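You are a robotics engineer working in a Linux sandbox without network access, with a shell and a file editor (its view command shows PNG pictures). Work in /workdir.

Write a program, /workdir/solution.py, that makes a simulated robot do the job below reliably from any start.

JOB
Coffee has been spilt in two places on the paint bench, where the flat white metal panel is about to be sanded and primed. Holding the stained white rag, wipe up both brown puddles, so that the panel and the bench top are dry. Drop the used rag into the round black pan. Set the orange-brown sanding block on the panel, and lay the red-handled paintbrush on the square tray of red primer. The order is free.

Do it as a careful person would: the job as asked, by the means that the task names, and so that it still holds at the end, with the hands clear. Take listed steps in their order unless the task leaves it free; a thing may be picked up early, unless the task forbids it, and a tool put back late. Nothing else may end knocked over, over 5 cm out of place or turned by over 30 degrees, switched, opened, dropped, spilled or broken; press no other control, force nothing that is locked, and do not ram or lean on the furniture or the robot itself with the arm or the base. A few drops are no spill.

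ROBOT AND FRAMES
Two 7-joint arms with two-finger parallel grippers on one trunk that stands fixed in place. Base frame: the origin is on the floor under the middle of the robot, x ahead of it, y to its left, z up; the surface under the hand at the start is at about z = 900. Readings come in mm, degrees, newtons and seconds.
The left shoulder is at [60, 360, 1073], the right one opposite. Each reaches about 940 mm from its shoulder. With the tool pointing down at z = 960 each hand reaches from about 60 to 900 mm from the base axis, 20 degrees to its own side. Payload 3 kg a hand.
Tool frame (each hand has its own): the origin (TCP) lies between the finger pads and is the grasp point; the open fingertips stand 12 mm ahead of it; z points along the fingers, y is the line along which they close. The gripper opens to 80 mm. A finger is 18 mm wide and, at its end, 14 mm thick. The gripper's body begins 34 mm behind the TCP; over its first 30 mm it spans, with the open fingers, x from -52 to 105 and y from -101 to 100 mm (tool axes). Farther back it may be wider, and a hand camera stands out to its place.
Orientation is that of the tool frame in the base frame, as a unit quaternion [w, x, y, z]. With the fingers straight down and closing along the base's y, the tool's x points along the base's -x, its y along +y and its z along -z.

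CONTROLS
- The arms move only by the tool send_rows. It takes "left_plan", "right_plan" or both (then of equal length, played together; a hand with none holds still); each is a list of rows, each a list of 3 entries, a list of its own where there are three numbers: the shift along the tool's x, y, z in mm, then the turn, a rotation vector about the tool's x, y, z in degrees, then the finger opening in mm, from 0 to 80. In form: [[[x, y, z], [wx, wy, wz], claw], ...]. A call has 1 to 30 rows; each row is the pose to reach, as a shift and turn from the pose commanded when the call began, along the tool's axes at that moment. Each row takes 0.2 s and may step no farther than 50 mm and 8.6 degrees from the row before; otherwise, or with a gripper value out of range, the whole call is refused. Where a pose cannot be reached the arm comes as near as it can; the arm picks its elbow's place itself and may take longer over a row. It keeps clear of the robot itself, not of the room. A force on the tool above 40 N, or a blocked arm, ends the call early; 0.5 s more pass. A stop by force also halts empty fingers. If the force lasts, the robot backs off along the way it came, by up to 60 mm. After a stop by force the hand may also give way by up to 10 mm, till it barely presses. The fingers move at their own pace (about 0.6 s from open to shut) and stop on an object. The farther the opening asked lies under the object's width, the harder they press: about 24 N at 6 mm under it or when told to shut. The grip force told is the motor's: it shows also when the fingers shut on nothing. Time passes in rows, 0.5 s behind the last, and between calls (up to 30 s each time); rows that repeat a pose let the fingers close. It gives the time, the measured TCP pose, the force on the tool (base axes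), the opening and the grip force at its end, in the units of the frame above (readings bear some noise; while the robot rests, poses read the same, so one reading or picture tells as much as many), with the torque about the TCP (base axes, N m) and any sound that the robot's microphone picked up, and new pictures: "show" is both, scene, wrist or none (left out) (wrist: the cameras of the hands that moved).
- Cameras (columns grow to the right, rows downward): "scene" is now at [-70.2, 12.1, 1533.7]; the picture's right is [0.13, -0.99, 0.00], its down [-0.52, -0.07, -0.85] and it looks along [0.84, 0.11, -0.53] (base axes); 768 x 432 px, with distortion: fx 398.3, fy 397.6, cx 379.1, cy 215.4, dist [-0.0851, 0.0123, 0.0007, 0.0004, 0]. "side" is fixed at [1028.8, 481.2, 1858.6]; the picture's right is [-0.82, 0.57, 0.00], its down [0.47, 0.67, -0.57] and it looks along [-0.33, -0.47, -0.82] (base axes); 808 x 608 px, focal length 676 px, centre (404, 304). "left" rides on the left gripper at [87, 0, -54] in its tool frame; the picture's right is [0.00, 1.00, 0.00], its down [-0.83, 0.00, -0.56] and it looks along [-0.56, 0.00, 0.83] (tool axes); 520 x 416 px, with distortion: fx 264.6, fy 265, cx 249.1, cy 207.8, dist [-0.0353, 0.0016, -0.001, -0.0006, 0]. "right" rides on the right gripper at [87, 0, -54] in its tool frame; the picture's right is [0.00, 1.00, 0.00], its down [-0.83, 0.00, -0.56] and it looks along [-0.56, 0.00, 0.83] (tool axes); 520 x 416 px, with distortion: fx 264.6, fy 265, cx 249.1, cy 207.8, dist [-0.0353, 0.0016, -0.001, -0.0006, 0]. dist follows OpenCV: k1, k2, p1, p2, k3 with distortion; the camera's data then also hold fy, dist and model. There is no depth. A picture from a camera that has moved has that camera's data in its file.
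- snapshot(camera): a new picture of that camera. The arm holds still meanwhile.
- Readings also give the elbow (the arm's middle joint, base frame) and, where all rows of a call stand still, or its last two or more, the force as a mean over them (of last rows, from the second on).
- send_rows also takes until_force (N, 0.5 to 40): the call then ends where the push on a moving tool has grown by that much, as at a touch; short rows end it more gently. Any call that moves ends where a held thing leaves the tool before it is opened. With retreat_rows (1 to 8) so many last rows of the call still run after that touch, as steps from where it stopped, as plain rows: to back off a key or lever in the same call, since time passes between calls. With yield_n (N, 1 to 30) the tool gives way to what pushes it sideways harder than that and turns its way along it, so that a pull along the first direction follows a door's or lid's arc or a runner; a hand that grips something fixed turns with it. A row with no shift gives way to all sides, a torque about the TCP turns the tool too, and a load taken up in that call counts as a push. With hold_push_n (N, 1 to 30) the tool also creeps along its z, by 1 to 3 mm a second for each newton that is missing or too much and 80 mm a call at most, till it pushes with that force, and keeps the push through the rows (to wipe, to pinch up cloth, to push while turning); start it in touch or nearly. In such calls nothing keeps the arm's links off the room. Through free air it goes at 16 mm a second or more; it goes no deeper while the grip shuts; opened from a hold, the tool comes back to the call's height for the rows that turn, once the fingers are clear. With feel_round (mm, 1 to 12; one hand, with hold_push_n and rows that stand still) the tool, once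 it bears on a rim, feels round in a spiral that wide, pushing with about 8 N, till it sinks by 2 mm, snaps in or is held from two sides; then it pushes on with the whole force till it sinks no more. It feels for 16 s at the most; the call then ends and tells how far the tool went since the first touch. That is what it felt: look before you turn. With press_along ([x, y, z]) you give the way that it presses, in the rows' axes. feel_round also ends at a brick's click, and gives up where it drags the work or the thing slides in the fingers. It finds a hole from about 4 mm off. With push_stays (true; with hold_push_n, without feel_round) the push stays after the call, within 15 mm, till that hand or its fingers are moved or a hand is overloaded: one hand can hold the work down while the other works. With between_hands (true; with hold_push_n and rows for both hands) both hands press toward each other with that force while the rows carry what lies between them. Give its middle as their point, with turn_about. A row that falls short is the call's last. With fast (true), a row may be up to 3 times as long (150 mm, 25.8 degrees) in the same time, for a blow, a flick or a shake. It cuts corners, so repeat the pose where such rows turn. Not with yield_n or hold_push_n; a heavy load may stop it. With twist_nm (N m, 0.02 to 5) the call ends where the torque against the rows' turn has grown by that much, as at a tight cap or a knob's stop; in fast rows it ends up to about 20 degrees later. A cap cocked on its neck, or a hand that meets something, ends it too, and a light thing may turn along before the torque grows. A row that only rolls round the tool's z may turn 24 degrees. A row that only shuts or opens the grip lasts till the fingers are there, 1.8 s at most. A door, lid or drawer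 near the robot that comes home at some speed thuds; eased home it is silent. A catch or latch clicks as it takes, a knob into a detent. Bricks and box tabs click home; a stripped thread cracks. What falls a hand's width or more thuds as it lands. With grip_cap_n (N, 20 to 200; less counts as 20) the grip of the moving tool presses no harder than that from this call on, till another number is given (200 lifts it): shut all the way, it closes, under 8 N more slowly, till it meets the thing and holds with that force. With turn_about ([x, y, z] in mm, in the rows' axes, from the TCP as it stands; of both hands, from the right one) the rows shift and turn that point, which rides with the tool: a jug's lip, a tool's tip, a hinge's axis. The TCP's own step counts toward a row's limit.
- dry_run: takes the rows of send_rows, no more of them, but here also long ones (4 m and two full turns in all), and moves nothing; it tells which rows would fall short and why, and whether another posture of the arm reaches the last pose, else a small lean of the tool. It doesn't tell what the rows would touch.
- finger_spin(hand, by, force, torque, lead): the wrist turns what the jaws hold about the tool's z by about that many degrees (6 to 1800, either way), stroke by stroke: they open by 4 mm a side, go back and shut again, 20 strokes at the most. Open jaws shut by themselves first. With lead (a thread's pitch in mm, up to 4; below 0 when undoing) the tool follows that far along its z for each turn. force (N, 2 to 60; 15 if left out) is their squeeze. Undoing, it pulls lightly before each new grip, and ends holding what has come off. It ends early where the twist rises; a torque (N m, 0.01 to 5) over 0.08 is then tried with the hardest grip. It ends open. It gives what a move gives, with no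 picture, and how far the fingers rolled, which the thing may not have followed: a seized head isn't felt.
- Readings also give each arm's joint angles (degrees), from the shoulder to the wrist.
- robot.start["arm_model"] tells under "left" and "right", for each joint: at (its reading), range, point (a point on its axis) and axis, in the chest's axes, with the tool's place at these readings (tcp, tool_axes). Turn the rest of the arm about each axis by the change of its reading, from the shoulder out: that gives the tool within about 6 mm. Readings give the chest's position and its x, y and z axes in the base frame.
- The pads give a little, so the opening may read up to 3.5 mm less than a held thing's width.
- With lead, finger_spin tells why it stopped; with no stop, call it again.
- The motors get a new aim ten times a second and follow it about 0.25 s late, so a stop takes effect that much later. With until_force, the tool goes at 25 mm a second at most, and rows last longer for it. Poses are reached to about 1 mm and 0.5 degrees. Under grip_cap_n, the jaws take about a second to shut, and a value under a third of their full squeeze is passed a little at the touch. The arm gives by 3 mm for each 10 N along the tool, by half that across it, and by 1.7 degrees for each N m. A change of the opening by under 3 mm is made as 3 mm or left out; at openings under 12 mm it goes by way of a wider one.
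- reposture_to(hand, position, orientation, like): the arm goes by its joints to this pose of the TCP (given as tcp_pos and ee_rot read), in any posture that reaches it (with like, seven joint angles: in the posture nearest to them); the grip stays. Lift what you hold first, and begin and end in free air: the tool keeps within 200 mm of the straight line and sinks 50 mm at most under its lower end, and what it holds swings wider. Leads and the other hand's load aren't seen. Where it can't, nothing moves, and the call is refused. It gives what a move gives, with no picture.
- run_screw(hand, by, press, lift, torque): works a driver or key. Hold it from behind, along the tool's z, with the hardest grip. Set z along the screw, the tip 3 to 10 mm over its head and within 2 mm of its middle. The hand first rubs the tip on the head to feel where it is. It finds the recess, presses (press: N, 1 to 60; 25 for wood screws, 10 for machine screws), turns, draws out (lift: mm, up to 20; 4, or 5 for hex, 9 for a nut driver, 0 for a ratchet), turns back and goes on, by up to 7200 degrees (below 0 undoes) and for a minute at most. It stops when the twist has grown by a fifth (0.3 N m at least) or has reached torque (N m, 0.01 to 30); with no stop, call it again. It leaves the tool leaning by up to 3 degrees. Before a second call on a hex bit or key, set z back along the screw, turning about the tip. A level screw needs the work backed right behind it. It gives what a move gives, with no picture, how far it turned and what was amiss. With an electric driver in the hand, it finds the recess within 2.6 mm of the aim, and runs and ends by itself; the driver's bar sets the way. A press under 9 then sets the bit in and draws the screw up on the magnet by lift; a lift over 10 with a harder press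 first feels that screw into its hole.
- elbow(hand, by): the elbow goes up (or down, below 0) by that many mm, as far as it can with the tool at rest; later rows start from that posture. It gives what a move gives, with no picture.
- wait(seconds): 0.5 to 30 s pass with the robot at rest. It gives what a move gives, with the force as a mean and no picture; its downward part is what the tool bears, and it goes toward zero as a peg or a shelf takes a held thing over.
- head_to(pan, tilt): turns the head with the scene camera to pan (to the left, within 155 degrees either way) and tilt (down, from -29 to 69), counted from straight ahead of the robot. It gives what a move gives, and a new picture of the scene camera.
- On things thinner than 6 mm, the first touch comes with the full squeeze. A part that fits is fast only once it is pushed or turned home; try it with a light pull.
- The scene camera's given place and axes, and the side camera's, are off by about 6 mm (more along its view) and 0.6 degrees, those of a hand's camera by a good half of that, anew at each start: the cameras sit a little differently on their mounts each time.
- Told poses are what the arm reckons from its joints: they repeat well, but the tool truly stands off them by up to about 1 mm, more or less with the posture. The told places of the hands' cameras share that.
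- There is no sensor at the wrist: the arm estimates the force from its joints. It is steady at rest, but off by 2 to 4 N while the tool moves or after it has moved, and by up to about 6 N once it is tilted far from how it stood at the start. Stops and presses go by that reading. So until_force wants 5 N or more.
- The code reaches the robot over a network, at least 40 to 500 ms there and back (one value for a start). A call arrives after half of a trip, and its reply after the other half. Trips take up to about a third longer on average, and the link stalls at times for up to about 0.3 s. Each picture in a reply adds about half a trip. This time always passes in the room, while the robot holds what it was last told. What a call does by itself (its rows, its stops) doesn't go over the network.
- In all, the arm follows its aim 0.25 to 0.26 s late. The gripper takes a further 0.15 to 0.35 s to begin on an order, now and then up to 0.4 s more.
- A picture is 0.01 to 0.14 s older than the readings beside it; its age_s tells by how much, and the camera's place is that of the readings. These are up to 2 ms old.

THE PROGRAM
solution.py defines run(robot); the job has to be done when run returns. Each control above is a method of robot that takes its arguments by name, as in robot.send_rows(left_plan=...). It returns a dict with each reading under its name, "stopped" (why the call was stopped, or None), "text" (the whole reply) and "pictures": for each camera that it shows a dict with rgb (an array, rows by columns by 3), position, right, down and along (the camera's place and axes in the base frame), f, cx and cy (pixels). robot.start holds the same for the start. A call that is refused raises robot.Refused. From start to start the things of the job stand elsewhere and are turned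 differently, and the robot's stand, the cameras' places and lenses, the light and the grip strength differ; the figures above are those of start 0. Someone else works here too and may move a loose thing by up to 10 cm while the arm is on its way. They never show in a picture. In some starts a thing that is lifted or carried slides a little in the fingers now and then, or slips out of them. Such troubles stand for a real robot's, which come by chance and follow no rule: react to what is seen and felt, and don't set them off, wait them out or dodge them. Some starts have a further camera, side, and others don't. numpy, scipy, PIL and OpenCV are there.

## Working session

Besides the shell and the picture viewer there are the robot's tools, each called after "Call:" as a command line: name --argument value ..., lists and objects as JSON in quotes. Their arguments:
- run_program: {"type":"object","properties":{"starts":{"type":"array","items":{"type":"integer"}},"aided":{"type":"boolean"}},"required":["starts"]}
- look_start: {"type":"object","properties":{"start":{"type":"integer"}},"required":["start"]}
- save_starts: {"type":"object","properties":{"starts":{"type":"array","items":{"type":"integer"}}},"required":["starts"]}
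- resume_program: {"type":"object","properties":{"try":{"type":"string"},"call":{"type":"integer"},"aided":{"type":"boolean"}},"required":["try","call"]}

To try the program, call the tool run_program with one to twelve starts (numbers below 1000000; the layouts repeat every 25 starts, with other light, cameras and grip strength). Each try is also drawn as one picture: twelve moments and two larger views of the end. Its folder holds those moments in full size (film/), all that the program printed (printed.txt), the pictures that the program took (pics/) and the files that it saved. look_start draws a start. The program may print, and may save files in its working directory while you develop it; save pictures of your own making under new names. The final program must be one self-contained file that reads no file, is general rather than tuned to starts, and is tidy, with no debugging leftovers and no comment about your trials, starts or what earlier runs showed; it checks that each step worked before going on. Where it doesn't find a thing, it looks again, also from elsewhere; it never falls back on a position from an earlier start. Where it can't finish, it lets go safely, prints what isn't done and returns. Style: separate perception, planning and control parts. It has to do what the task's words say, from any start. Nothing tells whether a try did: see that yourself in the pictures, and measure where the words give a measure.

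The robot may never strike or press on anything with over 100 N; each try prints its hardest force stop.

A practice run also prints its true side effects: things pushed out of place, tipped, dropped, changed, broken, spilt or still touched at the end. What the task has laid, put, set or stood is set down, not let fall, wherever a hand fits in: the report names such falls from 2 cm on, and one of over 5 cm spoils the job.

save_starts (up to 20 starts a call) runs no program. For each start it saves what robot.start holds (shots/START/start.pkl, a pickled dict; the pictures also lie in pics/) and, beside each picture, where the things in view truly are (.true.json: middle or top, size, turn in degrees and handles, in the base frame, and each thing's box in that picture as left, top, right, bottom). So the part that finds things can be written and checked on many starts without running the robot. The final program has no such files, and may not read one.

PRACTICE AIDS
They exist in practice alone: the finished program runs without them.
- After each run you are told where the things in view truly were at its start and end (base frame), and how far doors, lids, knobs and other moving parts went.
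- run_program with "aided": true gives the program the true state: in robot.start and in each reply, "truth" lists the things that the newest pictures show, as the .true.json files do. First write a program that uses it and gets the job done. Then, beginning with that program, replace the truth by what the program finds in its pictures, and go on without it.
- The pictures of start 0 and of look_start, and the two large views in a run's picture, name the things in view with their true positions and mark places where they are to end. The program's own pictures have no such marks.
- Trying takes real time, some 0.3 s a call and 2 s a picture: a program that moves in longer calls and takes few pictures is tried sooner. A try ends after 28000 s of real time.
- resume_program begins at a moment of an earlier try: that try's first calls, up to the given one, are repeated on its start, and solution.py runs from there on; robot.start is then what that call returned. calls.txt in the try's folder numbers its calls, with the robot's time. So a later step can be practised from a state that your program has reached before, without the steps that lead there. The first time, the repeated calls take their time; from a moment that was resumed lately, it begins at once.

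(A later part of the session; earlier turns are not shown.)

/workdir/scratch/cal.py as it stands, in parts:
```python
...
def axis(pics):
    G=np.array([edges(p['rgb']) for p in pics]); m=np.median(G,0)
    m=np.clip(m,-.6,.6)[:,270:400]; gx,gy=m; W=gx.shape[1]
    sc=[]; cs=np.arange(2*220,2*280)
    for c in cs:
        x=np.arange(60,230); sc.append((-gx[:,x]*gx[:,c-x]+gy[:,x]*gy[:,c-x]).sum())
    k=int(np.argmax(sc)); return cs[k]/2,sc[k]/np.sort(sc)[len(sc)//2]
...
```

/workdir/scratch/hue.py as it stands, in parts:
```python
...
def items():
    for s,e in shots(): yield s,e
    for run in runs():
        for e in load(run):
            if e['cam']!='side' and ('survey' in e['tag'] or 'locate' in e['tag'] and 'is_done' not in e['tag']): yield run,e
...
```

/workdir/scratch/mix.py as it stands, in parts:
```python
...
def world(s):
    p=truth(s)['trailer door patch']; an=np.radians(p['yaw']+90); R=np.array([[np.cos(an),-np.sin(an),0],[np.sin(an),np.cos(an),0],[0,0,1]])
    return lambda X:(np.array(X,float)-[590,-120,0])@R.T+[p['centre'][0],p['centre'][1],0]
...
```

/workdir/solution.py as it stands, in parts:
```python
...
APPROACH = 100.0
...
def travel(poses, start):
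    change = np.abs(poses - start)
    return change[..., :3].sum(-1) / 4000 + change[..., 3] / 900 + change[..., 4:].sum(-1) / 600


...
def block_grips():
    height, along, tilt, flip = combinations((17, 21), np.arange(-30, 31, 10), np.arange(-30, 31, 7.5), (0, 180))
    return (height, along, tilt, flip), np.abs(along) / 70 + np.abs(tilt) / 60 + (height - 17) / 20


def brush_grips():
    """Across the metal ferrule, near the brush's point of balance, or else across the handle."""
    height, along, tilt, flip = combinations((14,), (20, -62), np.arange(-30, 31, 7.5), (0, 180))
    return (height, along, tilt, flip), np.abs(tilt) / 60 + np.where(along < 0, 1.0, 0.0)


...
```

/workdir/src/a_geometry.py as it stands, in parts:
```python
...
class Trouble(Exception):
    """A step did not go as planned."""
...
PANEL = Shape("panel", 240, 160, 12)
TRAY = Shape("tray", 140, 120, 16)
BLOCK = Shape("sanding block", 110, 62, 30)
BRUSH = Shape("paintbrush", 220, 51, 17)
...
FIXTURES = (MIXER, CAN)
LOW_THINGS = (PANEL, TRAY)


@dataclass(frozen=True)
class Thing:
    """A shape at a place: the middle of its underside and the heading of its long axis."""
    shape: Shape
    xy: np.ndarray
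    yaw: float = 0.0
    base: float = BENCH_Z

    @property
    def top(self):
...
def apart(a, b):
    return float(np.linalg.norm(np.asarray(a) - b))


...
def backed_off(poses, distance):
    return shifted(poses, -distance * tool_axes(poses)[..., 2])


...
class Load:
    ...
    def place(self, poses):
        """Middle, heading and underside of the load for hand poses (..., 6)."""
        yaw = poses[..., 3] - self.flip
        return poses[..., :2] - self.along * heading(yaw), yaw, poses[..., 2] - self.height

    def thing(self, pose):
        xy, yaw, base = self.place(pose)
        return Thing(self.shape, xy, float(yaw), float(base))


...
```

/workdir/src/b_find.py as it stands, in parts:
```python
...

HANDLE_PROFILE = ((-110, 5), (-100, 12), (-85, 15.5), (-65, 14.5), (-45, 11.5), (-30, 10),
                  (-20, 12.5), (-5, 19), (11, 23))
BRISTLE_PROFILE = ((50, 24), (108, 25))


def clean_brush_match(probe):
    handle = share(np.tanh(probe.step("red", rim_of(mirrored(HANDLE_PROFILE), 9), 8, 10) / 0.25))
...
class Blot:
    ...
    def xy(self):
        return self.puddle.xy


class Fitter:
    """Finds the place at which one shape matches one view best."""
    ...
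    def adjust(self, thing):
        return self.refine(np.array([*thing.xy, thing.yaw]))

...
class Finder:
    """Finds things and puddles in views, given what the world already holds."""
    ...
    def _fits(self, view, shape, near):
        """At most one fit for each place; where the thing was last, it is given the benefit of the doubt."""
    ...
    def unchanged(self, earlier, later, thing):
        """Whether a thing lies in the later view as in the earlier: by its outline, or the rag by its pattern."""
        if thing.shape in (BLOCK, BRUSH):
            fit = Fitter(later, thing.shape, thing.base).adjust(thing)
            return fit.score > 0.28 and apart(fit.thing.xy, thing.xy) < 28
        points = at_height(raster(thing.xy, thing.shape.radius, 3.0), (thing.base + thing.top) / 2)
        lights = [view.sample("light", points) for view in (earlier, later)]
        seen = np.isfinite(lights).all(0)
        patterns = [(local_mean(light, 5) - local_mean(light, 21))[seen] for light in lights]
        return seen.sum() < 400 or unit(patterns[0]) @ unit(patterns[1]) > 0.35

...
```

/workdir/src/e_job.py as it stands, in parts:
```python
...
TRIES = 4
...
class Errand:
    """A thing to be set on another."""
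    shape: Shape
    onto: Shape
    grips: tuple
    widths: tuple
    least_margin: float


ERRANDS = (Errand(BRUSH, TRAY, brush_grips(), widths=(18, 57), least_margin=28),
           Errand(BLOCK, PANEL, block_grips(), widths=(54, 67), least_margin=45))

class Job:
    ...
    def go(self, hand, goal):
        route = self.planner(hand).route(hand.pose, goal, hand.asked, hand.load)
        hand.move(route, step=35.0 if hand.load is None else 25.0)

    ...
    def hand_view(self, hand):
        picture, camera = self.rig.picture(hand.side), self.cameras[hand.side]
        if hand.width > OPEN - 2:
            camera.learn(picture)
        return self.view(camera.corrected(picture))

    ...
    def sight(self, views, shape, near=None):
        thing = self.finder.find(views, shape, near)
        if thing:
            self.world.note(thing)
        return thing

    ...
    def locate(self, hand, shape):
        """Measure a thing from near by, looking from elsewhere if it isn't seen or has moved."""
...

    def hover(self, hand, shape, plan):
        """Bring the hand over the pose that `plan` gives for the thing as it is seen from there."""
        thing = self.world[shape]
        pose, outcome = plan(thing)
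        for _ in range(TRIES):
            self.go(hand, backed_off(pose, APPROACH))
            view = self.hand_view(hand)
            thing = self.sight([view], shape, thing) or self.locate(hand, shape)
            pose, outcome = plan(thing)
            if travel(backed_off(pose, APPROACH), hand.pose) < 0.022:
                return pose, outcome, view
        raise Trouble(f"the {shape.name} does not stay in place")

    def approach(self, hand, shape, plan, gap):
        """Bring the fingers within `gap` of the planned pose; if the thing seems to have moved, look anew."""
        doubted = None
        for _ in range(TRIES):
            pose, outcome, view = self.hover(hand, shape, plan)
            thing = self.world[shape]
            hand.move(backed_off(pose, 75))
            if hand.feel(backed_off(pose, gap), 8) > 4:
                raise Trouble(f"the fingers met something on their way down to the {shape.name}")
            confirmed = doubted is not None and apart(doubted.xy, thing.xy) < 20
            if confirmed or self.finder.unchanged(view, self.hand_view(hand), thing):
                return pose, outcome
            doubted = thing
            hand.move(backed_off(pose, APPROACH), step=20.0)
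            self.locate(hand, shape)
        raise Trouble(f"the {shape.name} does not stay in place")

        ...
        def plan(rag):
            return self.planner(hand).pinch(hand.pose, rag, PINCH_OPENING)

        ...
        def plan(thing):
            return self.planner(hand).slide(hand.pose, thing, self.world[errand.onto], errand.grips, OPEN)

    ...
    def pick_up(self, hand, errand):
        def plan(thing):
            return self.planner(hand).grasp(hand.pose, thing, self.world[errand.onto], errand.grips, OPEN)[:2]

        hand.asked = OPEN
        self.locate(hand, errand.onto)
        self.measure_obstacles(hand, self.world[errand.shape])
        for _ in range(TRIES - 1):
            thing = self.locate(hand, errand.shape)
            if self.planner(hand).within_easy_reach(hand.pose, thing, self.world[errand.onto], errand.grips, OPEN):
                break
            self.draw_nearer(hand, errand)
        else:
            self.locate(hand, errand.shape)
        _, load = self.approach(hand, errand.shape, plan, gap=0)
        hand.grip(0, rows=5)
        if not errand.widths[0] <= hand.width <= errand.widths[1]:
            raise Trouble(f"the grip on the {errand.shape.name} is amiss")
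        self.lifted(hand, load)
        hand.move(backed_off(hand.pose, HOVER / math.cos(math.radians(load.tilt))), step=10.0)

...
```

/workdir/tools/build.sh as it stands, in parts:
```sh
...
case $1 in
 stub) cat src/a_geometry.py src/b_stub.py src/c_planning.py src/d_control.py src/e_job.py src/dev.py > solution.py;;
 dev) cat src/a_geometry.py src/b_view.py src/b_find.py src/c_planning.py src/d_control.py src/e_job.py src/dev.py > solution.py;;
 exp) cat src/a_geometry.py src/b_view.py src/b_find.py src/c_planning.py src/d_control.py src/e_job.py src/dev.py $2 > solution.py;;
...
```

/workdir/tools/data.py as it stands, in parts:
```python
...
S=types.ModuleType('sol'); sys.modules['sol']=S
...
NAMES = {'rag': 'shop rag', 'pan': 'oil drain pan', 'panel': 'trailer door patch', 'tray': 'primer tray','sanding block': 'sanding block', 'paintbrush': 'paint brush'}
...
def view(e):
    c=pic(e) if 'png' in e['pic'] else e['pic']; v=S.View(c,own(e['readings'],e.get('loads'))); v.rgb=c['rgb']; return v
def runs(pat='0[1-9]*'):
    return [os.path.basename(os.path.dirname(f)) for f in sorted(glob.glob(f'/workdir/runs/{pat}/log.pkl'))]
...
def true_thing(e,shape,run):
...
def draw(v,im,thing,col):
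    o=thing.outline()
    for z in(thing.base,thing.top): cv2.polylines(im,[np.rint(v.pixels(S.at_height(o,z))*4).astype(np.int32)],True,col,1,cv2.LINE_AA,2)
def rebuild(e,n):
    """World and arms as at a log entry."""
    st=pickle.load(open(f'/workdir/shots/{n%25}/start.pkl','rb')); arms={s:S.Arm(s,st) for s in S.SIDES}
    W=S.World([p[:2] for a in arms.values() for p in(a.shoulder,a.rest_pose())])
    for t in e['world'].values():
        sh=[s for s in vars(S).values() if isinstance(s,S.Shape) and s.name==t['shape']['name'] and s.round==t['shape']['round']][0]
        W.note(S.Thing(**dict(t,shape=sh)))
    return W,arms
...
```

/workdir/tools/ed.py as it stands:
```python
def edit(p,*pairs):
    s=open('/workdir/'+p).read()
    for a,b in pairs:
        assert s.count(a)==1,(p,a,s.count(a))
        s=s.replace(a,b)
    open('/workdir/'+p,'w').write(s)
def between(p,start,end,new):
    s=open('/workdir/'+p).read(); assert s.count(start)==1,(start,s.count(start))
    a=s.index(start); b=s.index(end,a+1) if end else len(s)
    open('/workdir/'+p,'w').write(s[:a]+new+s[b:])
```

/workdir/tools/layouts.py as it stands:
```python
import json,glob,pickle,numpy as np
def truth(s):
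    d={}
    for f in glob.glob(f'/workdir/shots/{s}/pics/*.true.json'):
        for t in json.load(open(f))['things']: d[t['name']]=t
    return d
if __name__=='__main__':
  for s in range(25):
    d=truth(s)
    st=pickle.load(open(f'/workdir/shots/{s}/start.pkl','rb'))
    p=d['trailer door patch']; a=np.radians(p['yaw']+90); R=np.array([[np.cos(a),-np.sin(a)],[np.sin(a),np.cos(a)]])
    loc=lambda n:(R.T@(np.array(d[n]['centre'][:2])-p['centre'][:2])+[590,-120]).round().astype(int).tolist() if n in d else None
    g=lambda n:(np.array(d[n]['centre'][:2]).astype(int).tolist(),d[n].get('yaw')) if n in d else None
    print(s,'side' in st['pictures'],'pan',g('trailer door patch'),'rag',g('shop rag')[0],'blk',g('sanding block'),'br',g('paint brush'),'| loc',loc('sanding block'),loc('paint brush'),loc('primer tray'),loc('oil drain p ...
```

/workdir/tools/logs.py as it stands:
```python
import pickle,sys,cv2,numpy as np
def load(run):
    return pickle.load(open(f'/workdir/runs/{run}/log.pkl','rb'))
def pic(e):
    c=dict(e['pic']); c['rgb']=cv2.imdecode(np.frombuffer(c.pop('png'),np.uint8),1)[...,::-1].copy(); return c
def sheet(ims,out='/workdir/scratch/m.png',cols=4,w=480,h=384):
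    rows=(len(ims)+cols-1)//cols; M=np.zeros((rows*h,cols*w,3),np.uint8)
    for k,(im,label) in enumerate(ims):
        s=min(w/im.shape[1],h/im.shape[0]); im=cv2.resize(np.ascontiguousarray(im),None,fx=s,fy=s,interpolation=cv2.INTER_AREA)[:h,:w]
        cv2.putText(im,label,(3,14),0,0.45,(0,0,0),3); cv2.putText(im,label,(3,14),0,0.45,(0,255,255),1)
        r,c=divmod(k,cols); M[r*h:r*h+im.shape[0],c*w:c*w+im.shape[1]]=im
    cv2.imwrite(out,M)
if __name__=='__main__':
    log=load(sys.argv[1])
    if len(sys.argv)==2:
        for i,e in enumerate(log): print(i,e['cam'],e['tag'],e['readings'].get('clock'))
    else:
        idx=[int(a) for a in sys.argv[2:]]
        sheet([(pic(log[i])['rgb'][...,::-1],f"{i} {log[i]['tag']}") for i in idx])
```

```bash
cd /workdir && export OMP_NUM_THREADS=1 && cat > scratch/ev15.py <<'EOF'
import sys; sys.path.insert(0,'/workdir/tools')
from data import *
pairs=pickle.load(open('/workdir/scratch/pairs.pkl','rb'))
want={('023_start1015',56),('024_start1015',53),('024_start1019',45),('024_start55',34),('024_start63',34),('016_start59',93)}
ims=[]
for run,i,n,name,e in pairs:
    if (run,i) not in want: continue
    W,arms=rebuild(e,n); F=S.Finder(W,[a.shoulder[:2] for a in arms.values()]); v=view(e); t=W.things[name]
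    fit,=F._fits(v,t.shape,t); tt=true_thing(e,t.shape,run)
    print(run,name,'believed',t.xy.round(),round(t.yaw),'fit',fit.thing.xy.round(),round(fit.thing.yaw),'true',None if tt is None else (tt.xy.round(),tt.yaw), NAMES[name] in e['now'])
    im=np.ascontiguousarray(v.rgb[...,::-1]); draw(v,im,t,(0,255,0)); draw(v,im,fit.thing,(255,0,255)); ims.append((im,f'{run} {i}'))
sheet(ims,cols=3)
EOF
python3 scratch/ev15.py
```

```text
016_start59 sanding block believed [932. 496.] 28 fit [944. 497.] 25 true (array([835., 455.]), 27.0) True
023_start1015 sanding block believed [914. 528.] -2 fit [1139.  481.] -5 true (array([926., 529.]), 179.0) True
024_start1015 sanding block believed [913. 528.] -2 fit [1092.  483.] 175 true (array([926., 529.]), 179.0) True
024_start1019 sanding block believed [690. 264.] 31 fit [709. 293.] 156 true (array([703., 271.]), -150.0) True
024_start55 paintbrush believed [720. 400.] -143 fit [699. 345.] -139 true (array([687., 343.]), -140.0) True
024_start63 paintbrush believed [704. 327.] -139 fit [756. 358.] -139 true (array([762., 361.]), -142.0) True
```

View /workdir/scratch/m.png

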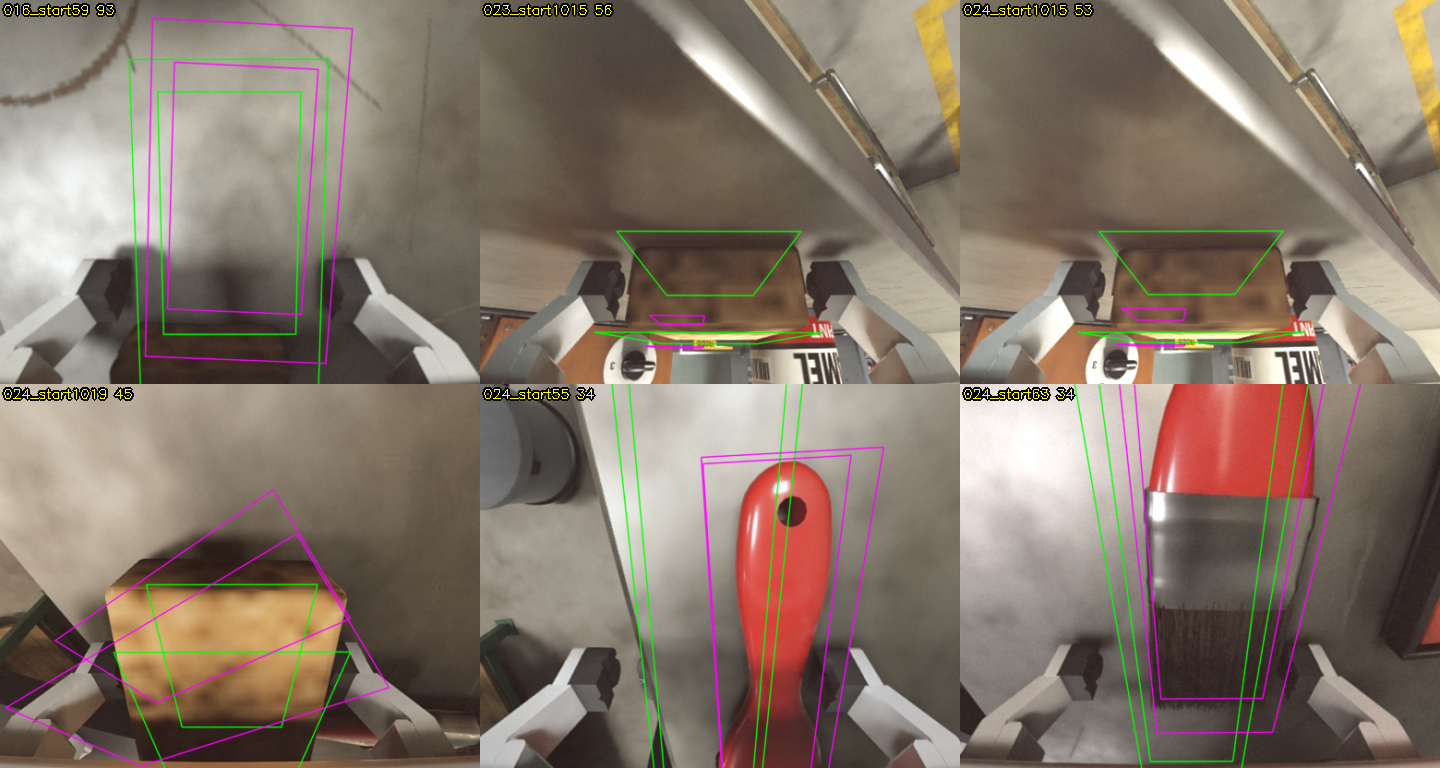

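```bash
cd /workdir && export OMP_NUM_THREADS=1 && cp -r src scratch/src_v2 && PYTHONPATH=tools python3 - <<'EOF'
from ed import *
edit('src/b_find.py',
('''HANDLE_PROFILE = ((-110, 5), (-100, 12), (-85, 15.5), (-65, 14.5), (-45, 11.5), (-30, 10),
                  (-20, 12.5), (-5, 19), (11, 23))
BRISTLE_PROFILE = ((50, 24), (108, 25))


''',''),
('''            fit = Fitter(later, thing.shape, thing.base).adjust(thing)
            return fit.score > 0.28''','''            fit, = self._fits(later, thing.shape, thing)
            return fit.score > 0.28'''))
edit('src/a_geometry.py',
('''LOW_THINGS = (PANEL, TRAY)
''','''LOW_THINGS = (PANEL, TRAY)

# The brush seen from above, as (place on its axis, half width).
HANDLE_PROFILE = ((-110, 5), (-100, 12), (-85, 15.5), (-65, 14.5), (-45, 11.5), (-30, 10),
                  (-20, 12.5), (-5, 19), (11, 23))
BRISTLE_PROFILE = ((50, 24), (108, 25))


def breadth(shape, along):
    """How wide a shape is at that place on its long axis."""
    return 2 * np.interp(along, *np.transpose(HANDLE_PROFILE + BRISTLE_PROFILE)) if shape is BRUSH else shape.width
'''))
edit('src/e_job.py',
('''    widths: tuple
''',''),
('''ERRANDS = (Errand(BRUSH, TRAY, brush_grips(), widths=(18, 57), least_margin=28),
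           Errand(BLOCK, PANEL, block_grips(), widths=(54, 67), least_margin=45))''',
'''ERRANDS = (Errand(BRUSH, TRAY, brush_grips(), least_margin=28),
           Errand(BLOCK, PANEL, block_grips(), least_margin=45))'''),
('''        if not errand.widths[0] <= hand.width <= errand.widths[1]:''',
'''        if abs(hand.width - breadth(errand.shape, load.along)) > 8:'''))
between('src/e_job.py','    def hover(self','    def approach(self','''    def hover(self, hand, shape, plan):
        """Bring the hand over the pose that `plan` gives for the thing as seen from there, or else from near by."""
        thing, steady = self.world[shape], False
        pose, outcome = plan(thing)
        for _ in range(TRIES):
            self.go(hand, backed_off(pose, APPROACH))
            view = self.hand_view(hand)
            seen = self.sight([view], shape, thing)
            if steady and not seen:
                return pose, outcome, view
            last, thing = thing, seen or self.locate(hand, shape)
            steady = not seen and apart(thing.xy, last.xy) < 20
            pose, outcome = plan(thing)
            if travel(backed_off(pose, APPROACH), hand.pose) < 0.022:
                return pose, outcome, view
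        raise Trouble(f"the {shape.name} does not stay in place")

''')
EOF
cat > scratch/ev16.py <<'EOF'
"""Jaw widths while a brush or block was held, against the breadth at the planned place."""
import sys; sys.path.insert(0,'/workdir/tools')
from data import *
out={}
for run in runs('0[12][0-9]*'):
    try: log=load(run)
    except Exception: continue
    seen=set()
    for e in log:
        for side,l in (e.get('loads') or {}).items():
            if l and not l.get('hangs'):
                k=(l['shape']['name'],l['along'] if l['shape']['name']=='paintbrush' else 0)
                w=e['readings'][side+'_gripper_width']
                if (k,round(w)) not in seen: out.setdefault(k,[]).append(round(w,1)); seen.add((k,round(w)))
for k,w in out.items(): print(k,S.breadth(S.BRUSH if k[0]=='paintbrush' else S.BLOCK,k[1]),sorted(w))
EOF
python3 scratch/ev16.py; tools/build.sh final; python3 tools/lint.py; diff scratch/final_v2.py solution.py
```

```text
('sanding block', 0) 62 [61.9, 61.9, 61.9, 61.9, 61.9, 61.9, 61.9, 61.9, 61.9, 61.9, 61.9, 61.9, 62.0, 62.0, 62.0, 62.0, 62.0, 62.0, 62.0, 62.0, 62.0, 62.0, 62.0, 62.1, 62.1, 62.1, 62.1, 62.1, 62.1, 62.1, 62.1, 62.1, 62.2, 62.2, 62.2, 62.2, 62.2, 62.3, 62.9]
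('paintbrush', np.float64(20.0)) 46.46153846153846 [50.1, 50.1, 50.1, 50.1, 50.2, 50.2, 50.2, 50.2, 50.2, 50.2, 50.2, 50.2, 50.2, 50.2, 50.3, 50.3, 50.4, 50.4, 50.4, 50.4, 50.4, 50.4, 50.4, 50.4, 50.4, 50.4, 50.4, 50.4, 50.4, 50.4, 50.5, 50.5, 50.5, 50.6, 50.6, 50.6, 51.0]
('paintbrush', np.float64(-62.0)) 28.1 [28.1, 28.6, 28.8, 29.4]
unused __getitem__ 886
unused __contains__ 891
1962 lines
63a64,73
> # The brush seen from above, as (place on its axis, half width).
> HANDLE_PROFILE = ((-110, 5), (-100, 12), (-85, 15.5), (-65, 14.5), (-45, 11.5), (-30, 10),
>                   (-20, 12.5), (-5, 19), (11, 23))
> BRISTLE_PROFILE = ((50, 24), (108, 25))
> 
> 
> def breadth(shape, along):
>     """How wide a shape is at that place on its long axis."""
>     return 2 * np.interp(along, *np.transpose(HANDLE_PROFILE + BRISTLE_PROFILE)) if shape is BRUSH else shape.width
> 
529,533d538
< HANDLE_PROFILE = ((-110, 5), (-100, 12), (-85, 15.5), (-65, 14.5), (-45, 11.5), (-30, 10),
<                   (-20, 12.5), (-5, 19), (11, 23))
< BRISTLE_PROFILE = ((50, 24), (108, 25))
< 
< 
788c793
<             fit = Fitter(later, thing.shape, thing.base).adjust(thing)
---
>             fit, = self._fits(later, thing.shape, thing)
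1508d1512
<     widths: tuple
1512,1513c1516,1517
< ERRANDS = (Errand(BRUSH, TRAY, brush_grips(), widths=(18, 57), least_margin=28),
<            Errand(BLOCK, PANEL, block_grips(), widths=(54, 67), least_margin=45))
---
> ERRANDS = (Errand(BRUSH, TRAY, brush_grips(), least_margin=28),
>            Errand(BLOCK, PANEL, block_grips(), least_margin=45))
1637,1638c1641,1642
<         """Bring the hand over the pose that `plan` gives for the thing as it is seen from there."""
<         thing = self.world[shape]
---
>         """Bring the hand over the pose that `plan` gives for the thing as seen from there, or else from near by."""
>         thing, steady = self.world[shape], False
1643c1647,1651
<             thing = self.sight([view], shape, thing) or self.locate(hand, shape)
---
>             seen = self.sight([view], shape, thing)
>             if steady and not seen:
>                 return pose, outcome, view
>             last, thing = thing, seen or self.locate(hand, shape)
>             steady = not seen and apart(thing.xy, last.xy) < 20
1826c1834
<         if not errand.widths[0] <= hand.width <= errand.widths[1]:
---
>         if abs(hand.width - breadth(errand.shape, load.along)) > 8:
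```

Call:
run_program --starts '[212,213,214,215,216,217,218,219,220,221,222,223]'

```text
start 212: the program ran to its end; ended at 390 s after 139 calls; force stops 0; side effects: none; picture: runs/027_start212/film.png
truly, at the start (base frame, mm): shop rag middle [756.0, -333.0, 901.0], its own corners [[734.0, -210.0, 901.0], [634.0, -356.0, 901.0], [779.0, -452.0, 903.0], [878.0, -314.0, 901.0]], 100% lying open; oil drain pan middle [573.0, -233.0, 930.0], turned 45.0 degrees; sanding block middle [904.0, 485.0, 915.0], turned 94.0 degrees; trailer door patch middle [580.0, 28.0, 906.0], turned -135.0 degrees; paint brush middle [721.0, 237.0, 908.0], turned -89.0 degrees; primer tray middle [877.0, 155.0, 908.0], turned 45.0 degrees
truly, at the end (base frame, mm): shop rag middle [592.0, -238.0, 923.0], its own corners [[529.0, -225.0, 905.0], [624.0, -240.0, 905.0], [586.0, -279.0, 905.0], [610.0, -211.0, 907.0]], 27% lying open; oil drain pan middle [573.0, -233.0, 930.0], turned 45.0 degrees; sanding block middle [582.0, 25.0, 927.0], turned 44.0 degrees; trailer door patch middle [580.0, 28.0, 906.0], turned -135.0 degrees; paint brush middle [882.0, 154.0, 923.0], turned 179.0 degrees; primer tray middle [877.0, 155.0, 908.0], turned 45.0 degrees
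truly, parts that move: spray gun trigger turns from 0 (shut) to 22 (open) degrees: -0 at the start, -0 to -0 on the way, -0 at the end; paint mixer timer dial turns from 0 (shut) to 180 (open) degrees: 0 at the start, 0 to 0 on the way, 0 at the end; paint mixer lid turns from 0 (shut) to 100 (open) degrees: -0 at the start, -0 to -0 on the way, -0 at the end; paint bench disc drawer slides from 0 (shut) to 359 (open) mm: 0 at the start, 0 to 0 on the way, 0 at the end; paint bench buckle drawer slides from 0 (shut) to 359 (open) mm: 0 at the start, 0 to 0 on the way, 0 at the end
The job is done.

start 213: the program ran to its end; ended at 357 s after 152 calls; force stops 0; side effects: none; picture: runs/027_start213/film.png
truly, at the start (base frame, mm): shop rag middle [721.0, -227.0, 901.0], its own corners [[698.0, -104.0, 901.0], [599.0, -250.0, 901.0], [743.0, -346.0, 903.0], [843.0, -208.0, 901.0]], 100% lying open; oil drain pan middle [537.0, -127.0, 930.0], turned 45.0 degrees; sanding block middle [902.0, 500.0, 915.0], turned -145.0 degrees; trailer door patch middle [545.0, 134.0, 906.0], turned -135.0 degrees; paint brush middle [708.0, 329.0, 908.0], turned -140.0 degrees; primer tray middle [842.0, 261.0, 908.0], turned 45.0 degrees
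truly, at the end (base frame, mm): shop rag middle [541.0, -143.0, 925.0], its own corners [[478.0, -163.0, 906.0], [519.0, -148.0, 905.0], [578.0, -176.0, 905.0], [596.0, -109.0, 905.0]], 30% lying open; oil drain pan middle [537.0, -127.0, 930.0], turned 45.0 degrees; sanding block middle [545.0, 133.0, 927.0], turned -135.0 degrees; trailer door patch middle [545.0, 134.0, 906.0], turned -135.0 degrees; paint brush middle [843.0, 263.0, 923.0], turned -135.0 degrees; primer tray middle [842.0, 261.0, 908.0], turned 45.0 degrees
truly, parts that move: spray gun trigger turns from 0 (shut) to 22 (open) degrees: -0 at the start, -0 to -0 on the way, -0 at the end; paint mixer lid turns from 0 (shut) to 100 (open) degrees: -0 at the start, -0 to -0 on the way, -0 at the end; paint mixer timer dial turns from 0 (shut) to 180 (open) degrees: 0 at the start, 0 to 0 on the way, 0 at the end; paint bench disc drawer slides from 0 (shut) to 359 (open) mm: 0 at the start, 0 to 0 on the way, 0 at the end; paint bench buckle drawer slides from 0 (shut) to 359 (open) mm: 0 at the start, 0 to 0 on the way, 0 at the end
Setback: the fingers met something on their way down to the paintbrush
The job is done.

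start 214: the program ran to its end; ended at 426 s after 146 calls; force stops 0; side effects: none; picture: runs/027_start214/film.png
truly, at the start (base frame, mm): shop rag middle [721.0, -369.0, 901.0], its own corners [[698.0, -245.0, 901.0], [599.0, -391.0, 901.0], [743.0, -487.0, 903.0], [843.0, -349.0, 901.0]], 100% lying open; oil drain pan middle [537.0, -269.0, 930.0], turned 45.0 degrees; sanding block middle [911.0, 240.0, 915.0], turned -78.0 degrees; trailer door patch middle [544.0, -7.0, 906.0], turned -135.0 degrees; paint brush middle [668.0, 158.0, 908.0], turned -65.0 degrees; primer tray middle [841.0, 120.0, 908.0], turned 45.0 degrees
truly, at the end (base frame, mm): shop rag middle [528.0, -263.0, 925.0], its own corners [[478.0, -240.0, 906.0], [498.0, -280.0, 905.0], [539.0, -262.0, 905.0], [543.0, -233.0, 905.0]], 24% lying open; oil drain pan middle [537.0, -269.0, 930.0], turned 45.0 degrees; sanding block middle [548.0, -4.0, 927.0], turned -135.0 degrees; trailer door patch middle [544.0, -7.0, 906.0], turned -135.0 degrees; paint brush middle [846.0, 121.0, 923.0], turned 179.0 degrees; primer tray middle [841.0, 120.0, 908.0], turned 45.0 degrees
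truly, parts that move: spray gun trigger turns from 0 (shut) to 22 (open) degrees: -0 at the start, -0 to -0 on the way, -0 at the end; paint mixer lid turns from 0 (shut) to 100 (open) degrees: -0 at the start, -0 to -0 on the way, -0 at the end; paint mixer timer dial turns from 0 (shut) to 180 (open) degrees: 0 at the start, 0 to 0 on the way, 0 at the end; paint bench buckle drawer slides from 0 (shut) to 359 (open) mm: 0 at the start, 0 to 0 on the way, 0 at the end
The job is done.

start 215: the program ran to its end; ended at 341 s after 127 calls; force stops 0; side effects: none; picture: runs/027_start215/film.png
truly, at the start (base frame, mm): shop rag middle [756.0, -263.0, 901.0], its own corners [[734.0, -139.0, 901.0], [634.0, -285.0, 901.0], [779.0, -381.0, 903.0], [878.0, -243.0, 901.0]], 100% lying open; oil drain pan middle [573.0, -163.0, 930.0], turned 45.0 degrees; sanding block middle [926.0, 529.0, 915.0], turned 179.0 degrees; trailer door patch middle [580.0, 99.0, 906.0], turned -135.0 degrees; paint brush middle [725.0, 327.0, 908.0], turned -157.0 degrees; primer tray middle [877.0, 226.0, 908.0], turned 45.0 degrees
truly, at the end (base frame, mm): shop rag middle [570.0, -166.0, 923.0], its own corners [[521.0, -209.0, 905.0], [633.0, -150.0, 905.0], [533.0, -161.0, 905.0], [516.0, -201.0, 905.0]], 32% lying open; oil drain pan middle [573.0, -163.0, 930.0], turned 45.0 degrees; sanding block middle [594.0, 102.0, 927.0], turned -150.0 degrees; trailer door patch middle [580.0, 99.0, 906.0], turned -135.0 degrees; paint brush middle [882.0, 228.0, 923.0], turned -165.0 degrees; primer tray middle [877.0, 226.0, 908.0], turned 45.0 degrees
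truly, parts that move: spray gun trigger turns from 0 (shut) to 22 (open) degrees: -0 at the start, -0 to -0 on the way, -0 at the end; paint mixer lid turns from 0 (shut) to 100 (open) degrees: -0 at the start, -0 to -0 on the way, -0 at the end; paint mixer timer dial turns from 0 (shut) to 180 (open) degrees: 0 at the start, 0 to 0 on the way, 0 at the end; paint bench buckle drawer slides from 0 (shut) to 359 (open) mm: 0 at the start, 0 to 0 on the way, 0 at the end; paint bench disc drawer slides from 0 (shut) to 359 (open) mm: 0 at the start, 0 to 0 on the way, 0 at the end
The job is done.

start 216: the program ran to its end; ended at 551 s after 208 calls; force stops 0; side effects: none; picture: runs/027_start216/film.png
truly, at the start (base frame, mm): shop rag middle [721.0, -298.0, 901.0], its own corners [[698.0, -175.0, 901.0], [599.0, -320.0, 901.0], [743.0, -417.0, 903.0], [843.0, -278.0, 901.0]], 100% lying open; oil drain pan middle [537.0, -198.0, 930.0], turned 45.0 degrees; sanding block middle [951.0, 317.0, 915.0], turned 179.0 degrees; trailer door patch middle [544.0, 64.0, 906.0], turned -135.0 degrees; paint brush middle [708.0, 286.0, 908.0], turned 106.0 degrees; primer tray middle [841.0, 191.0, 908.0], turned 45.0 degrees
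truly, at the end (base frame, mm): shop rag middle [531.0, -203.0, 923.0], its own corners [[495.0, -224.0, 905.0], [516.0, -230.0, 905.0], [563.0, -221.0, 905.0], [552.0, -195.0, 916.0]], 28% lying open; oil drain pan middle [537.0, -198.0, 930.0], turned 45.0 degrees; sanding block middle [1014.0, 342.0, 915.0], turned 179.0 degrees; trailer door patch middle [544.0, 64.0, 906.0], turned -135.0 degrees; paint brush middle [842.0, 191.0, 923.0], turned -149.0 degrees; primer tray middle [841.0, 191.0, 908.0], turned 45.0 degrees
truly, parts that move: spray gun trigger turns from 0 (shut) to 22 (open) degrees: -0 at the start, -0 to -0 on the way, -0 at the end; paint mixer lid turns from 0 (shut) to 100 (open) degrees: -0 at the start, -0 to -0 on the way, -0 at the end; paint mixer timer dial turns from 0 (shut) to 180 (open) degrees: 0 at the start, 0 to 0 on the way, 0 at the end
Setback: no way to draw the sanding block nearer
Setback: no way to draw the sanding block nearer
Setback: no way to draw the sanding block nearer
Setback: no way to draw the sanding block nearer
Setback: no way to draw the sanding block nearer
Setback: no way to draw the sanding block nearer
Setback: no way to draw the sanding block nearer
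Setback: no way to draw the sanding block nearer
Setback: no way to draw the sanding block nearer
Setback: no way to draw the sanding block nearer
Not done: the sanding block is not on the panel

start 217: the program ran to its end; ended at 339 s after 137 calls; force stops 0; side effects: none; picture: runs/027_start217/film.png
truly, at the start (base frame, mm): shop rag middle [756.0, -263.0, 901.0], its own corners [[734.0, -139.0, 901.0], [634.0, -285.0, 901.0], [779.0, -381.0, 903.0], [878.0, -243.0, 901.0]], 100% lying open; oil drain pan middle [601.0, -140.0, 930.0], turned 136.0 degrees; sanding block middle [960.0, 434.0, 915.0], turned 90.0 degrees; trailer door patch middle [580.0, 99.0, 906.0], turned -135.0 degrees; paint brush middle [808.0, 439.0, 908.0], turned 43.0 degrees; primer tray middle [877.0, 226.0, 908.0], turned 45.0 degrees
truly, at the end (base frame, mm): shop rag middle [603.0, -150.0, 925.0], its own corners [[593.0, -159.0, 905.0], [656.0, -156.0, 905.0], [600.0, -88.0, 905.0], [563.0, -190.0, 905.0]], 27% lying open; oil drain pan middle [601.0, -140.0, 930.0], turned 136.0 degrees; sanding block middle [580.0, 97.0, 927.0], turned 45.0 degrees; trailer door patch middle [580.0, 99.0, 906.0], turned -135.0 degrees; paint brush middle [872.0, 227.0, 923.0], turned 0.0 degrees; primer tray middle [877.0, 226.0, 908.0], turned 45.0 degrees
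truly, parts that move: spray gun trigger turns from 0 (shut) to 22 (open) degrees: -0 at the start, -0 to -0 on the way, -0 at the end; paint mixer lid turns from 0 (shut) to 100 (open) degrees: -0 at the start, -0 to -0 on the way, -0 at the end; paint mixer timer dial turns from 0 (shut) to 180 (open) degrees: 0 at the start, 0 to 0 on the way, 0 at the end; paint bench disc drawer slides from 0 (shut) to 359 (open) mm: 0 at the start, 0 to 0 on the way, 0 at the end; paint bench buckle drawer slides from 0 (shut) to 359 (open) mm: 0 at the start, 0 to 0 on the way, 0 at the end
The job is done.

start 218: the program ran to its end; ended at 417 s after 161 calls; force stops 0; side effects: none; picture: runs/027_start218/film.png
truly, at the start (base frame, mm): shop rag middle [721.0, -298.0, 901.0], its own corners [[698.0, -175.0, 901.0], [599.0, -320.0, 901.0], [743.0, -417.0, 903.0], [843.0, -278.0, 901.0]], 100% lying open; oil drain pan middle [537.0, -198.0, 930.0], turned 45.0 degrees; sanding block middle [966.0, 471.0, 915.0], turned -143.0 degrees; trailer door patch middle [544.0, 64.0, 906.0], turned -135.0 degrees; paint brush middle [778.0, 437.0, 908.0], turned -118.0 degrees; primer tray middle [841.0, 191.0, 908.0], turned 45.0 degrees
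truly, at the end (base frame, mm): shop rag middle [533.0, -198.0, 922.0], its own corners [[490.0, -234.0, 905.0], [529.0, -226.0, 905.0], [555.0, -201.0, 905.0], [543.0, -195.0, 908.0]], 23% lying open; oil drain pan middle [537.0, -198.0, 930.0], turned 45.0 degrees; sanding block middle [544.0, 64.0, 927.0], turned -135.0 degrees; trailer door patch middle [544.0, 64.0, 906.0], turned -135.0 degrees; paint brush middle [846.0, 194.0, 923.0], turned -150.0 degrees; primer tray middle [841.0, 191.0, 908.0], turned 45.0 degrees
truly, parts that move: spray gun trigger turns from 0 (shut) to 22 (open) degrees: -0 at the start, -0 to -0 on the way, -0 at the end; paint mixer lid turns from 0 (shut) to 100 (open) degrees: -0 at the start, -0 to -0 on the way, -0 at the end; paint mixer timer dial turns from 0 (shut) to 180 (open) degrees: 0 at the start, 0 to 0 on the way, 0 at the end; paint bench disc drawer slides from 0 (shut) to 359 (open) mm: 0 at the start, 0 to 0 on the way, 0 at the end; paint bench buckle drawer slides from 0 (shut) to 359 (open) mm: 0 at the start, 0 to 0 on the way, 0 at the end
The job is done.

start 219: the program ran to its end; ended at 364 s after 130 calls; force stops 0; side effects: none; picture: runs/027_start219/film.png
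truly, at the start (base frame, mm): shop rag middle [721.0, -369.0, 901.0], its own corners [[698.0, -245.0, 901.0], [599.0, -391.0, 901.0], [743.0, -487.0, 903.0], [843.0, -349.0, 901.0]], 100% lying open; oil drain pan middle [537.0, -269.0, 930.0], turned 45.0 degrees; sanding block middle [810.0, 333.0, 915.0], turned -154.0 degrees; trailer door patch middle [544.0, -7.0, 906.0], turned -135.0 degrees; paint brush middle [682.0, 221.0, 908.0], turned -27.0 degrees; primer tray middle [841.0, 120.0, 908.0], turned 45.0 degrees
truly, at the end (base frame, mm): shop rag middle [529.0, -275.0, 921.0], its own corners [[471.0, -252.0, 905.0], [509.0, -274.0, 905.0], [535.0, -258.0, 907.0], [548.0, -242.0, 905.0]], 24% lying open; oil drain pan middle [537.0, -269.0, 930.0], turned 45.0 degrees; sanding block middle [544.0, -8.0, 927.0], turned -135.0 degrees; trailer door patch middle [544.0, -7.0, 906.0], turned -135.0 degrees; paint brush middle [847.0, 120.0, 923.0], turned -179.0 degrees; primer tray middle [841.0, 120.0, 908.0], turned 45.0 degrees
truly, parts that move: spray gun trigger turns from 0 (shut) to 22 (open) degrees: -0 at the start, -0 to -0 on the way, -0 at the end; paint mixer lid turns from 0 (shut) to 100 (open) degrees: -0 at the start, -0 to -0 on the way, -0 at the end; paint mixer timer dial turns from 0 (shut) to 180 (open) degrees: 0 at the start, 0 to 0 on the way, 0 at the end; paint bench buckle drawer slides from 0 (shut) to 359 (open) mm: 0 at the start, 0 to 0 on the way, 0 at the end
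The job is done.

start 220: the program ran to its end; ended at 363 s after 141 calls; force stops 0; side effects: none; picture: runs/027_start220/film.png
truly, at the start (base frame, mm): shop rag middle [685.0, -333.0, 901.0], its own corners [[663.0, -210.0, 901.0], [563.0, -356.0, 901.0], [708.0, -452.0, 903.0], [807.0, -313.0, 901.0]], 100% lying open; oil drain pan middle [502.0, -233.0, 930.0], turned 45.0 degrees; sanding block middle [961.0, 261.0, 915.0], turned -107.0 degrees; trailer door patch middle [509.0, 28.0, 906.0], turned -135.0 degrees; paint brush middle [675.0, 239.0, 908.0], turned -167.0 degrees; primer tray middle [806.0, 156.0, 908.0], turned 45.0 degrees
truly, at the end (base frame, mm): shop rag middle [491.0, -251.0, 914.0], its own corners [[460.0, -224.0, 909.0], [498.0, -246.0, 905.0], [541.0, -220.0, 907.0], [522.0, -215.0, 905.0]], 34% lying open; oil drain pan middle [502.0, -233.0, 930.0], turned 45.0 degrees; sanding block middle [508.0, 25.0, 927.0], turned -135.0 degrees; trailer door patch middle [509.0, 28.0, 906.0], turned -135.0 degrees; paint brush middle [806.0, 157.0, 924.0], turned 179.0 degrees; primer tray middle [806.0, 156.0, 908.0], turned 45.0 degrees
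truly, parts that move: spray gun trigger turns from 0 (shut) to 22 (open) degrees: -0 at the start, -0 to -0 on the way, -0 at the end; paint mixer lid turns from 0 (shut) to 100 (open) degrees: -0 at the start, -0 to -0 on the way, -0 at the end; paint mixer timer dial turns from 0 (shut) to 180 (open) degrees: 0 at the start, 0 to 0 on the way, 0 at the end; paint bench disc drawer slides from 0 (shut) to 359 (open) mm: 0 at the start, 0 to 0 on the way, 0 at the end; paint bench buckle drawer slides from 0 (shut) to 359 (open) mm: 0 at the start, 0 to 0 on the way, 0 at the end
The job is done.

start 221: the program ran to its end; ended at 365 s after 143 calls; force stops 0; side effects: none; picture: runs/027_start221/film.png
truly, at the start (base frame, mm): shop rag middle [756.0, -263.0, 901.0], its own corners [[734.0, -139.0, 901.0], [634.0, -285.0, 901.0], [779.0, -381.0, 903.0], [878.0, -243.0, 901.0]], 100% lying open; oil drain pan middle [573.0, -163.0, 930.0], turned 45.0 degrees; sanding block middle [925.0, 489.0, 915.0], turned 65.0 degrees; trailer door patch middle [580.0, 99.0, 906.0], turned -135.0 degrees; paint brush middle [795.0, 380.0, 908.0], turned 118.0 degrees; primer tray middle [877.0, 226.0, 908.0], turned 45.0 degrees
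truly, at the end (base frame, mm): shop rag middle [579.0, -179.0, 923.0], its own corners [[560.0, -188.0, 905.0], [577.0, -216.0, 905.0], [608.0, -201.0, 905.0], [526.0, -167.0, 920.0]], 25% lying open; oil drain pan middle [573.0, -163.0, 930.0], turned 45.0 degrees; sanding block middle [580.0, 99.0, 927.0], turned 45.0 degrees; trailer door patch middle [580.0, 99.0, 906.0], turned -135.0 degrees; paint brush middle [872.0, 225.0, 924.0], turned -150.0 degrees; primer tray middle [877.0, 226.0, 908.0], turned 45.0 degrees
truly, parts that move: spray gun trigger turns from 0 (shut) to 22 (open) degrees: -0 at the start, -0 to -0 on the way, -0 at the end; paint mixer lid turns from 0 (shut) to 100 (open) degrees: -0 at the start, -0 to -0 on the way, -0 at the end; paint mixer timer dial turns from 0 (shut) to 180 (open) degrees: 0 at the start, 0 to 0 on the way, 0 at the end; paint bench disc drawer slides from 0 (shut) to 359 (open) mm: 0 at the start, 0 to 0 on the way, 0 at the end
The job is done.

start 222: the program ran to its end; ended at 373 s after 143 calls; force stops 0; side effects: none; picture: runs/027_start222/film.png
truly, at the start (base frame, mm): shop rag middle [970.0, -251.0, 901.0], its own corners [[867.0, -180.0, 901.0], [900.0, -353.0, 901.0], [1070.0, -319.0, 903.0], [1042.0, -151.0, 901.0]], 100% lying open; oil drain pan middle [770.0, -310.0, 930.0], turned 90.0 degrees; sanding block middle [731.0, 399.0, 915.0], turned -61.0 degrees; trailer door patch middle [590.0, -120.0, 906.0], turned -90.0 degrees; paint brush middle [519.0, 379.0, 908.0], turned 109.0 degrees; primer tray middle [710.0, 180.0, 908.0], turned 90.0 degrees; paint mixer lid middle [908.0, 480.0, 1157.0], turned to -0.0 degrees (shut 0.0, open 100.0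)
truly, at the end (base frame, mm): shop rag middle [769.0, -319.0, 923.0], its own corners [[707.0, -333.0, 924.0], [731.0, -339.0, 905.0], [810.0, -348.0, 905.0], [794.0, -312.0, 920.0]], 27% lying open; oil drain pan middle [770.0, -310.0, 930.0], turned 90.0 degrees; sanding block middle [593.0, -121.0, 927.0], turned -90.0 degrees; trailer door patch middle [590.0, -120.0, 906.0], turned -90.0 degrees; paint brush middle [714.0, 187.0, 924.0], turned 90.0 degrees; primer tray middle [710.0, 180.0, 908.0], turned 90.0 degrees
truly, parts that move: paint mixer lid turns from 0 (shut) to 100 (open) degrees: -0 at the start, -0 to -0 on the way, -0 at the end; spray gun trigger turns from 0 (shut) to 22 (open) degrees: -0 at the start, -0 to -0 on the way, -0 at the end; paint mixer timer dial turns from 0 (shut) to 180 (open) degrees: 0 at the start, 0 to 0 on the way, 0 at the end; paint bench disc drawer slides from 0 (shut) to 359 (open) mm: 0 at the start, 0 to 0 on the way, 0 at the end; paint bench buckle drawer slides from 0 (shut) to 359 (open) mm: 0 at the start, 0 to 0 on the way, 0 at the end
The job is done.

start 223: the program ran to its end; ended at 409 s after 149 calls; force stops 0; side effects: none; picture: runs/027_start223/film.png
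truly, at the start (base frame, mm): shop rag middle [970.0, -251.0, 901.0], its own corners [[867.0, -179.0, 901.0], [900.0, -353.0, 901.0], [1070.0, -318.0, 903.0], [1042.0, -150.0, 901.0]], 100% lying open; oil drain pan middle [770.0, -310.0, 930.0], turned 90.0 degrees; sanding block middle [739.0, 537.0, 915.0], turned 167.0 degrees; trailer door patch middle [590.0, -120.0, 906.0], turned -90.0 degrees; paint brush middle [576.0, 138.0, 908.0], turned 73.0 degrees; primer tray middle [710.0, 180.0, 908.0], turned 90.0 degrees; paint mixer lid middle [907.0, 480.0, 1157.0], turned to -0.0 degrees (shut 0.0, open 100.0); paint mixer timer dial middle [786.0, 530.0, 955.0], turned to 0.0 degrees (shut 0.0, open 180.0)
truly, at the end (base frame, mm): shop rag middle [764.0, -294.0, 921.0], its own corners [[707.0, -270.0, 907.0], [715.0, -269.0, 905.0], [796.0, -315.0, 905.0], [834.0, -263.0, 905.0]], 27% lying open; oil drain pan middle [770.0, -310.0, 930.0], turned 90.0 degrees; sanding block middle [589.0, -120.0, 927.0], turned 90.0 degrees; trailer door patch middle [590.0, -120.0, 906.0], turned -90.0 degrees; paint brush middle [710.0, 181.0, 923.0], turned 92.0 degrees; primer tray middle [710.0, 180.0, 908.0], turned 90.0 degrees
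truly, parts that move: paint mixer lid turns from 0 (shut) to 100 (open) degrees: -0 at the start, -0 to -0 on the way, -0 at the end; paint mixer timer dial turns from 0 (shut) to 180 (open) degrees: 0 at the start, 0 to 0 on the way, 0 at the end; spray gun trigger turns from 0 (shut) to 22 (open) degrees: -0 at the start, -0 to -0 on the way, -0 at the end; paint bench disc drawer slides from 0 (shut) to 359 (open) mm: 0 at the start, 0 to 0 on the way, 0 at the end; paint bench buckle drawer slides from 0 (shut) to 359 (open) mm: 0 at the start, 0 to 0 on the way, 0 at the end
The job is done.
```

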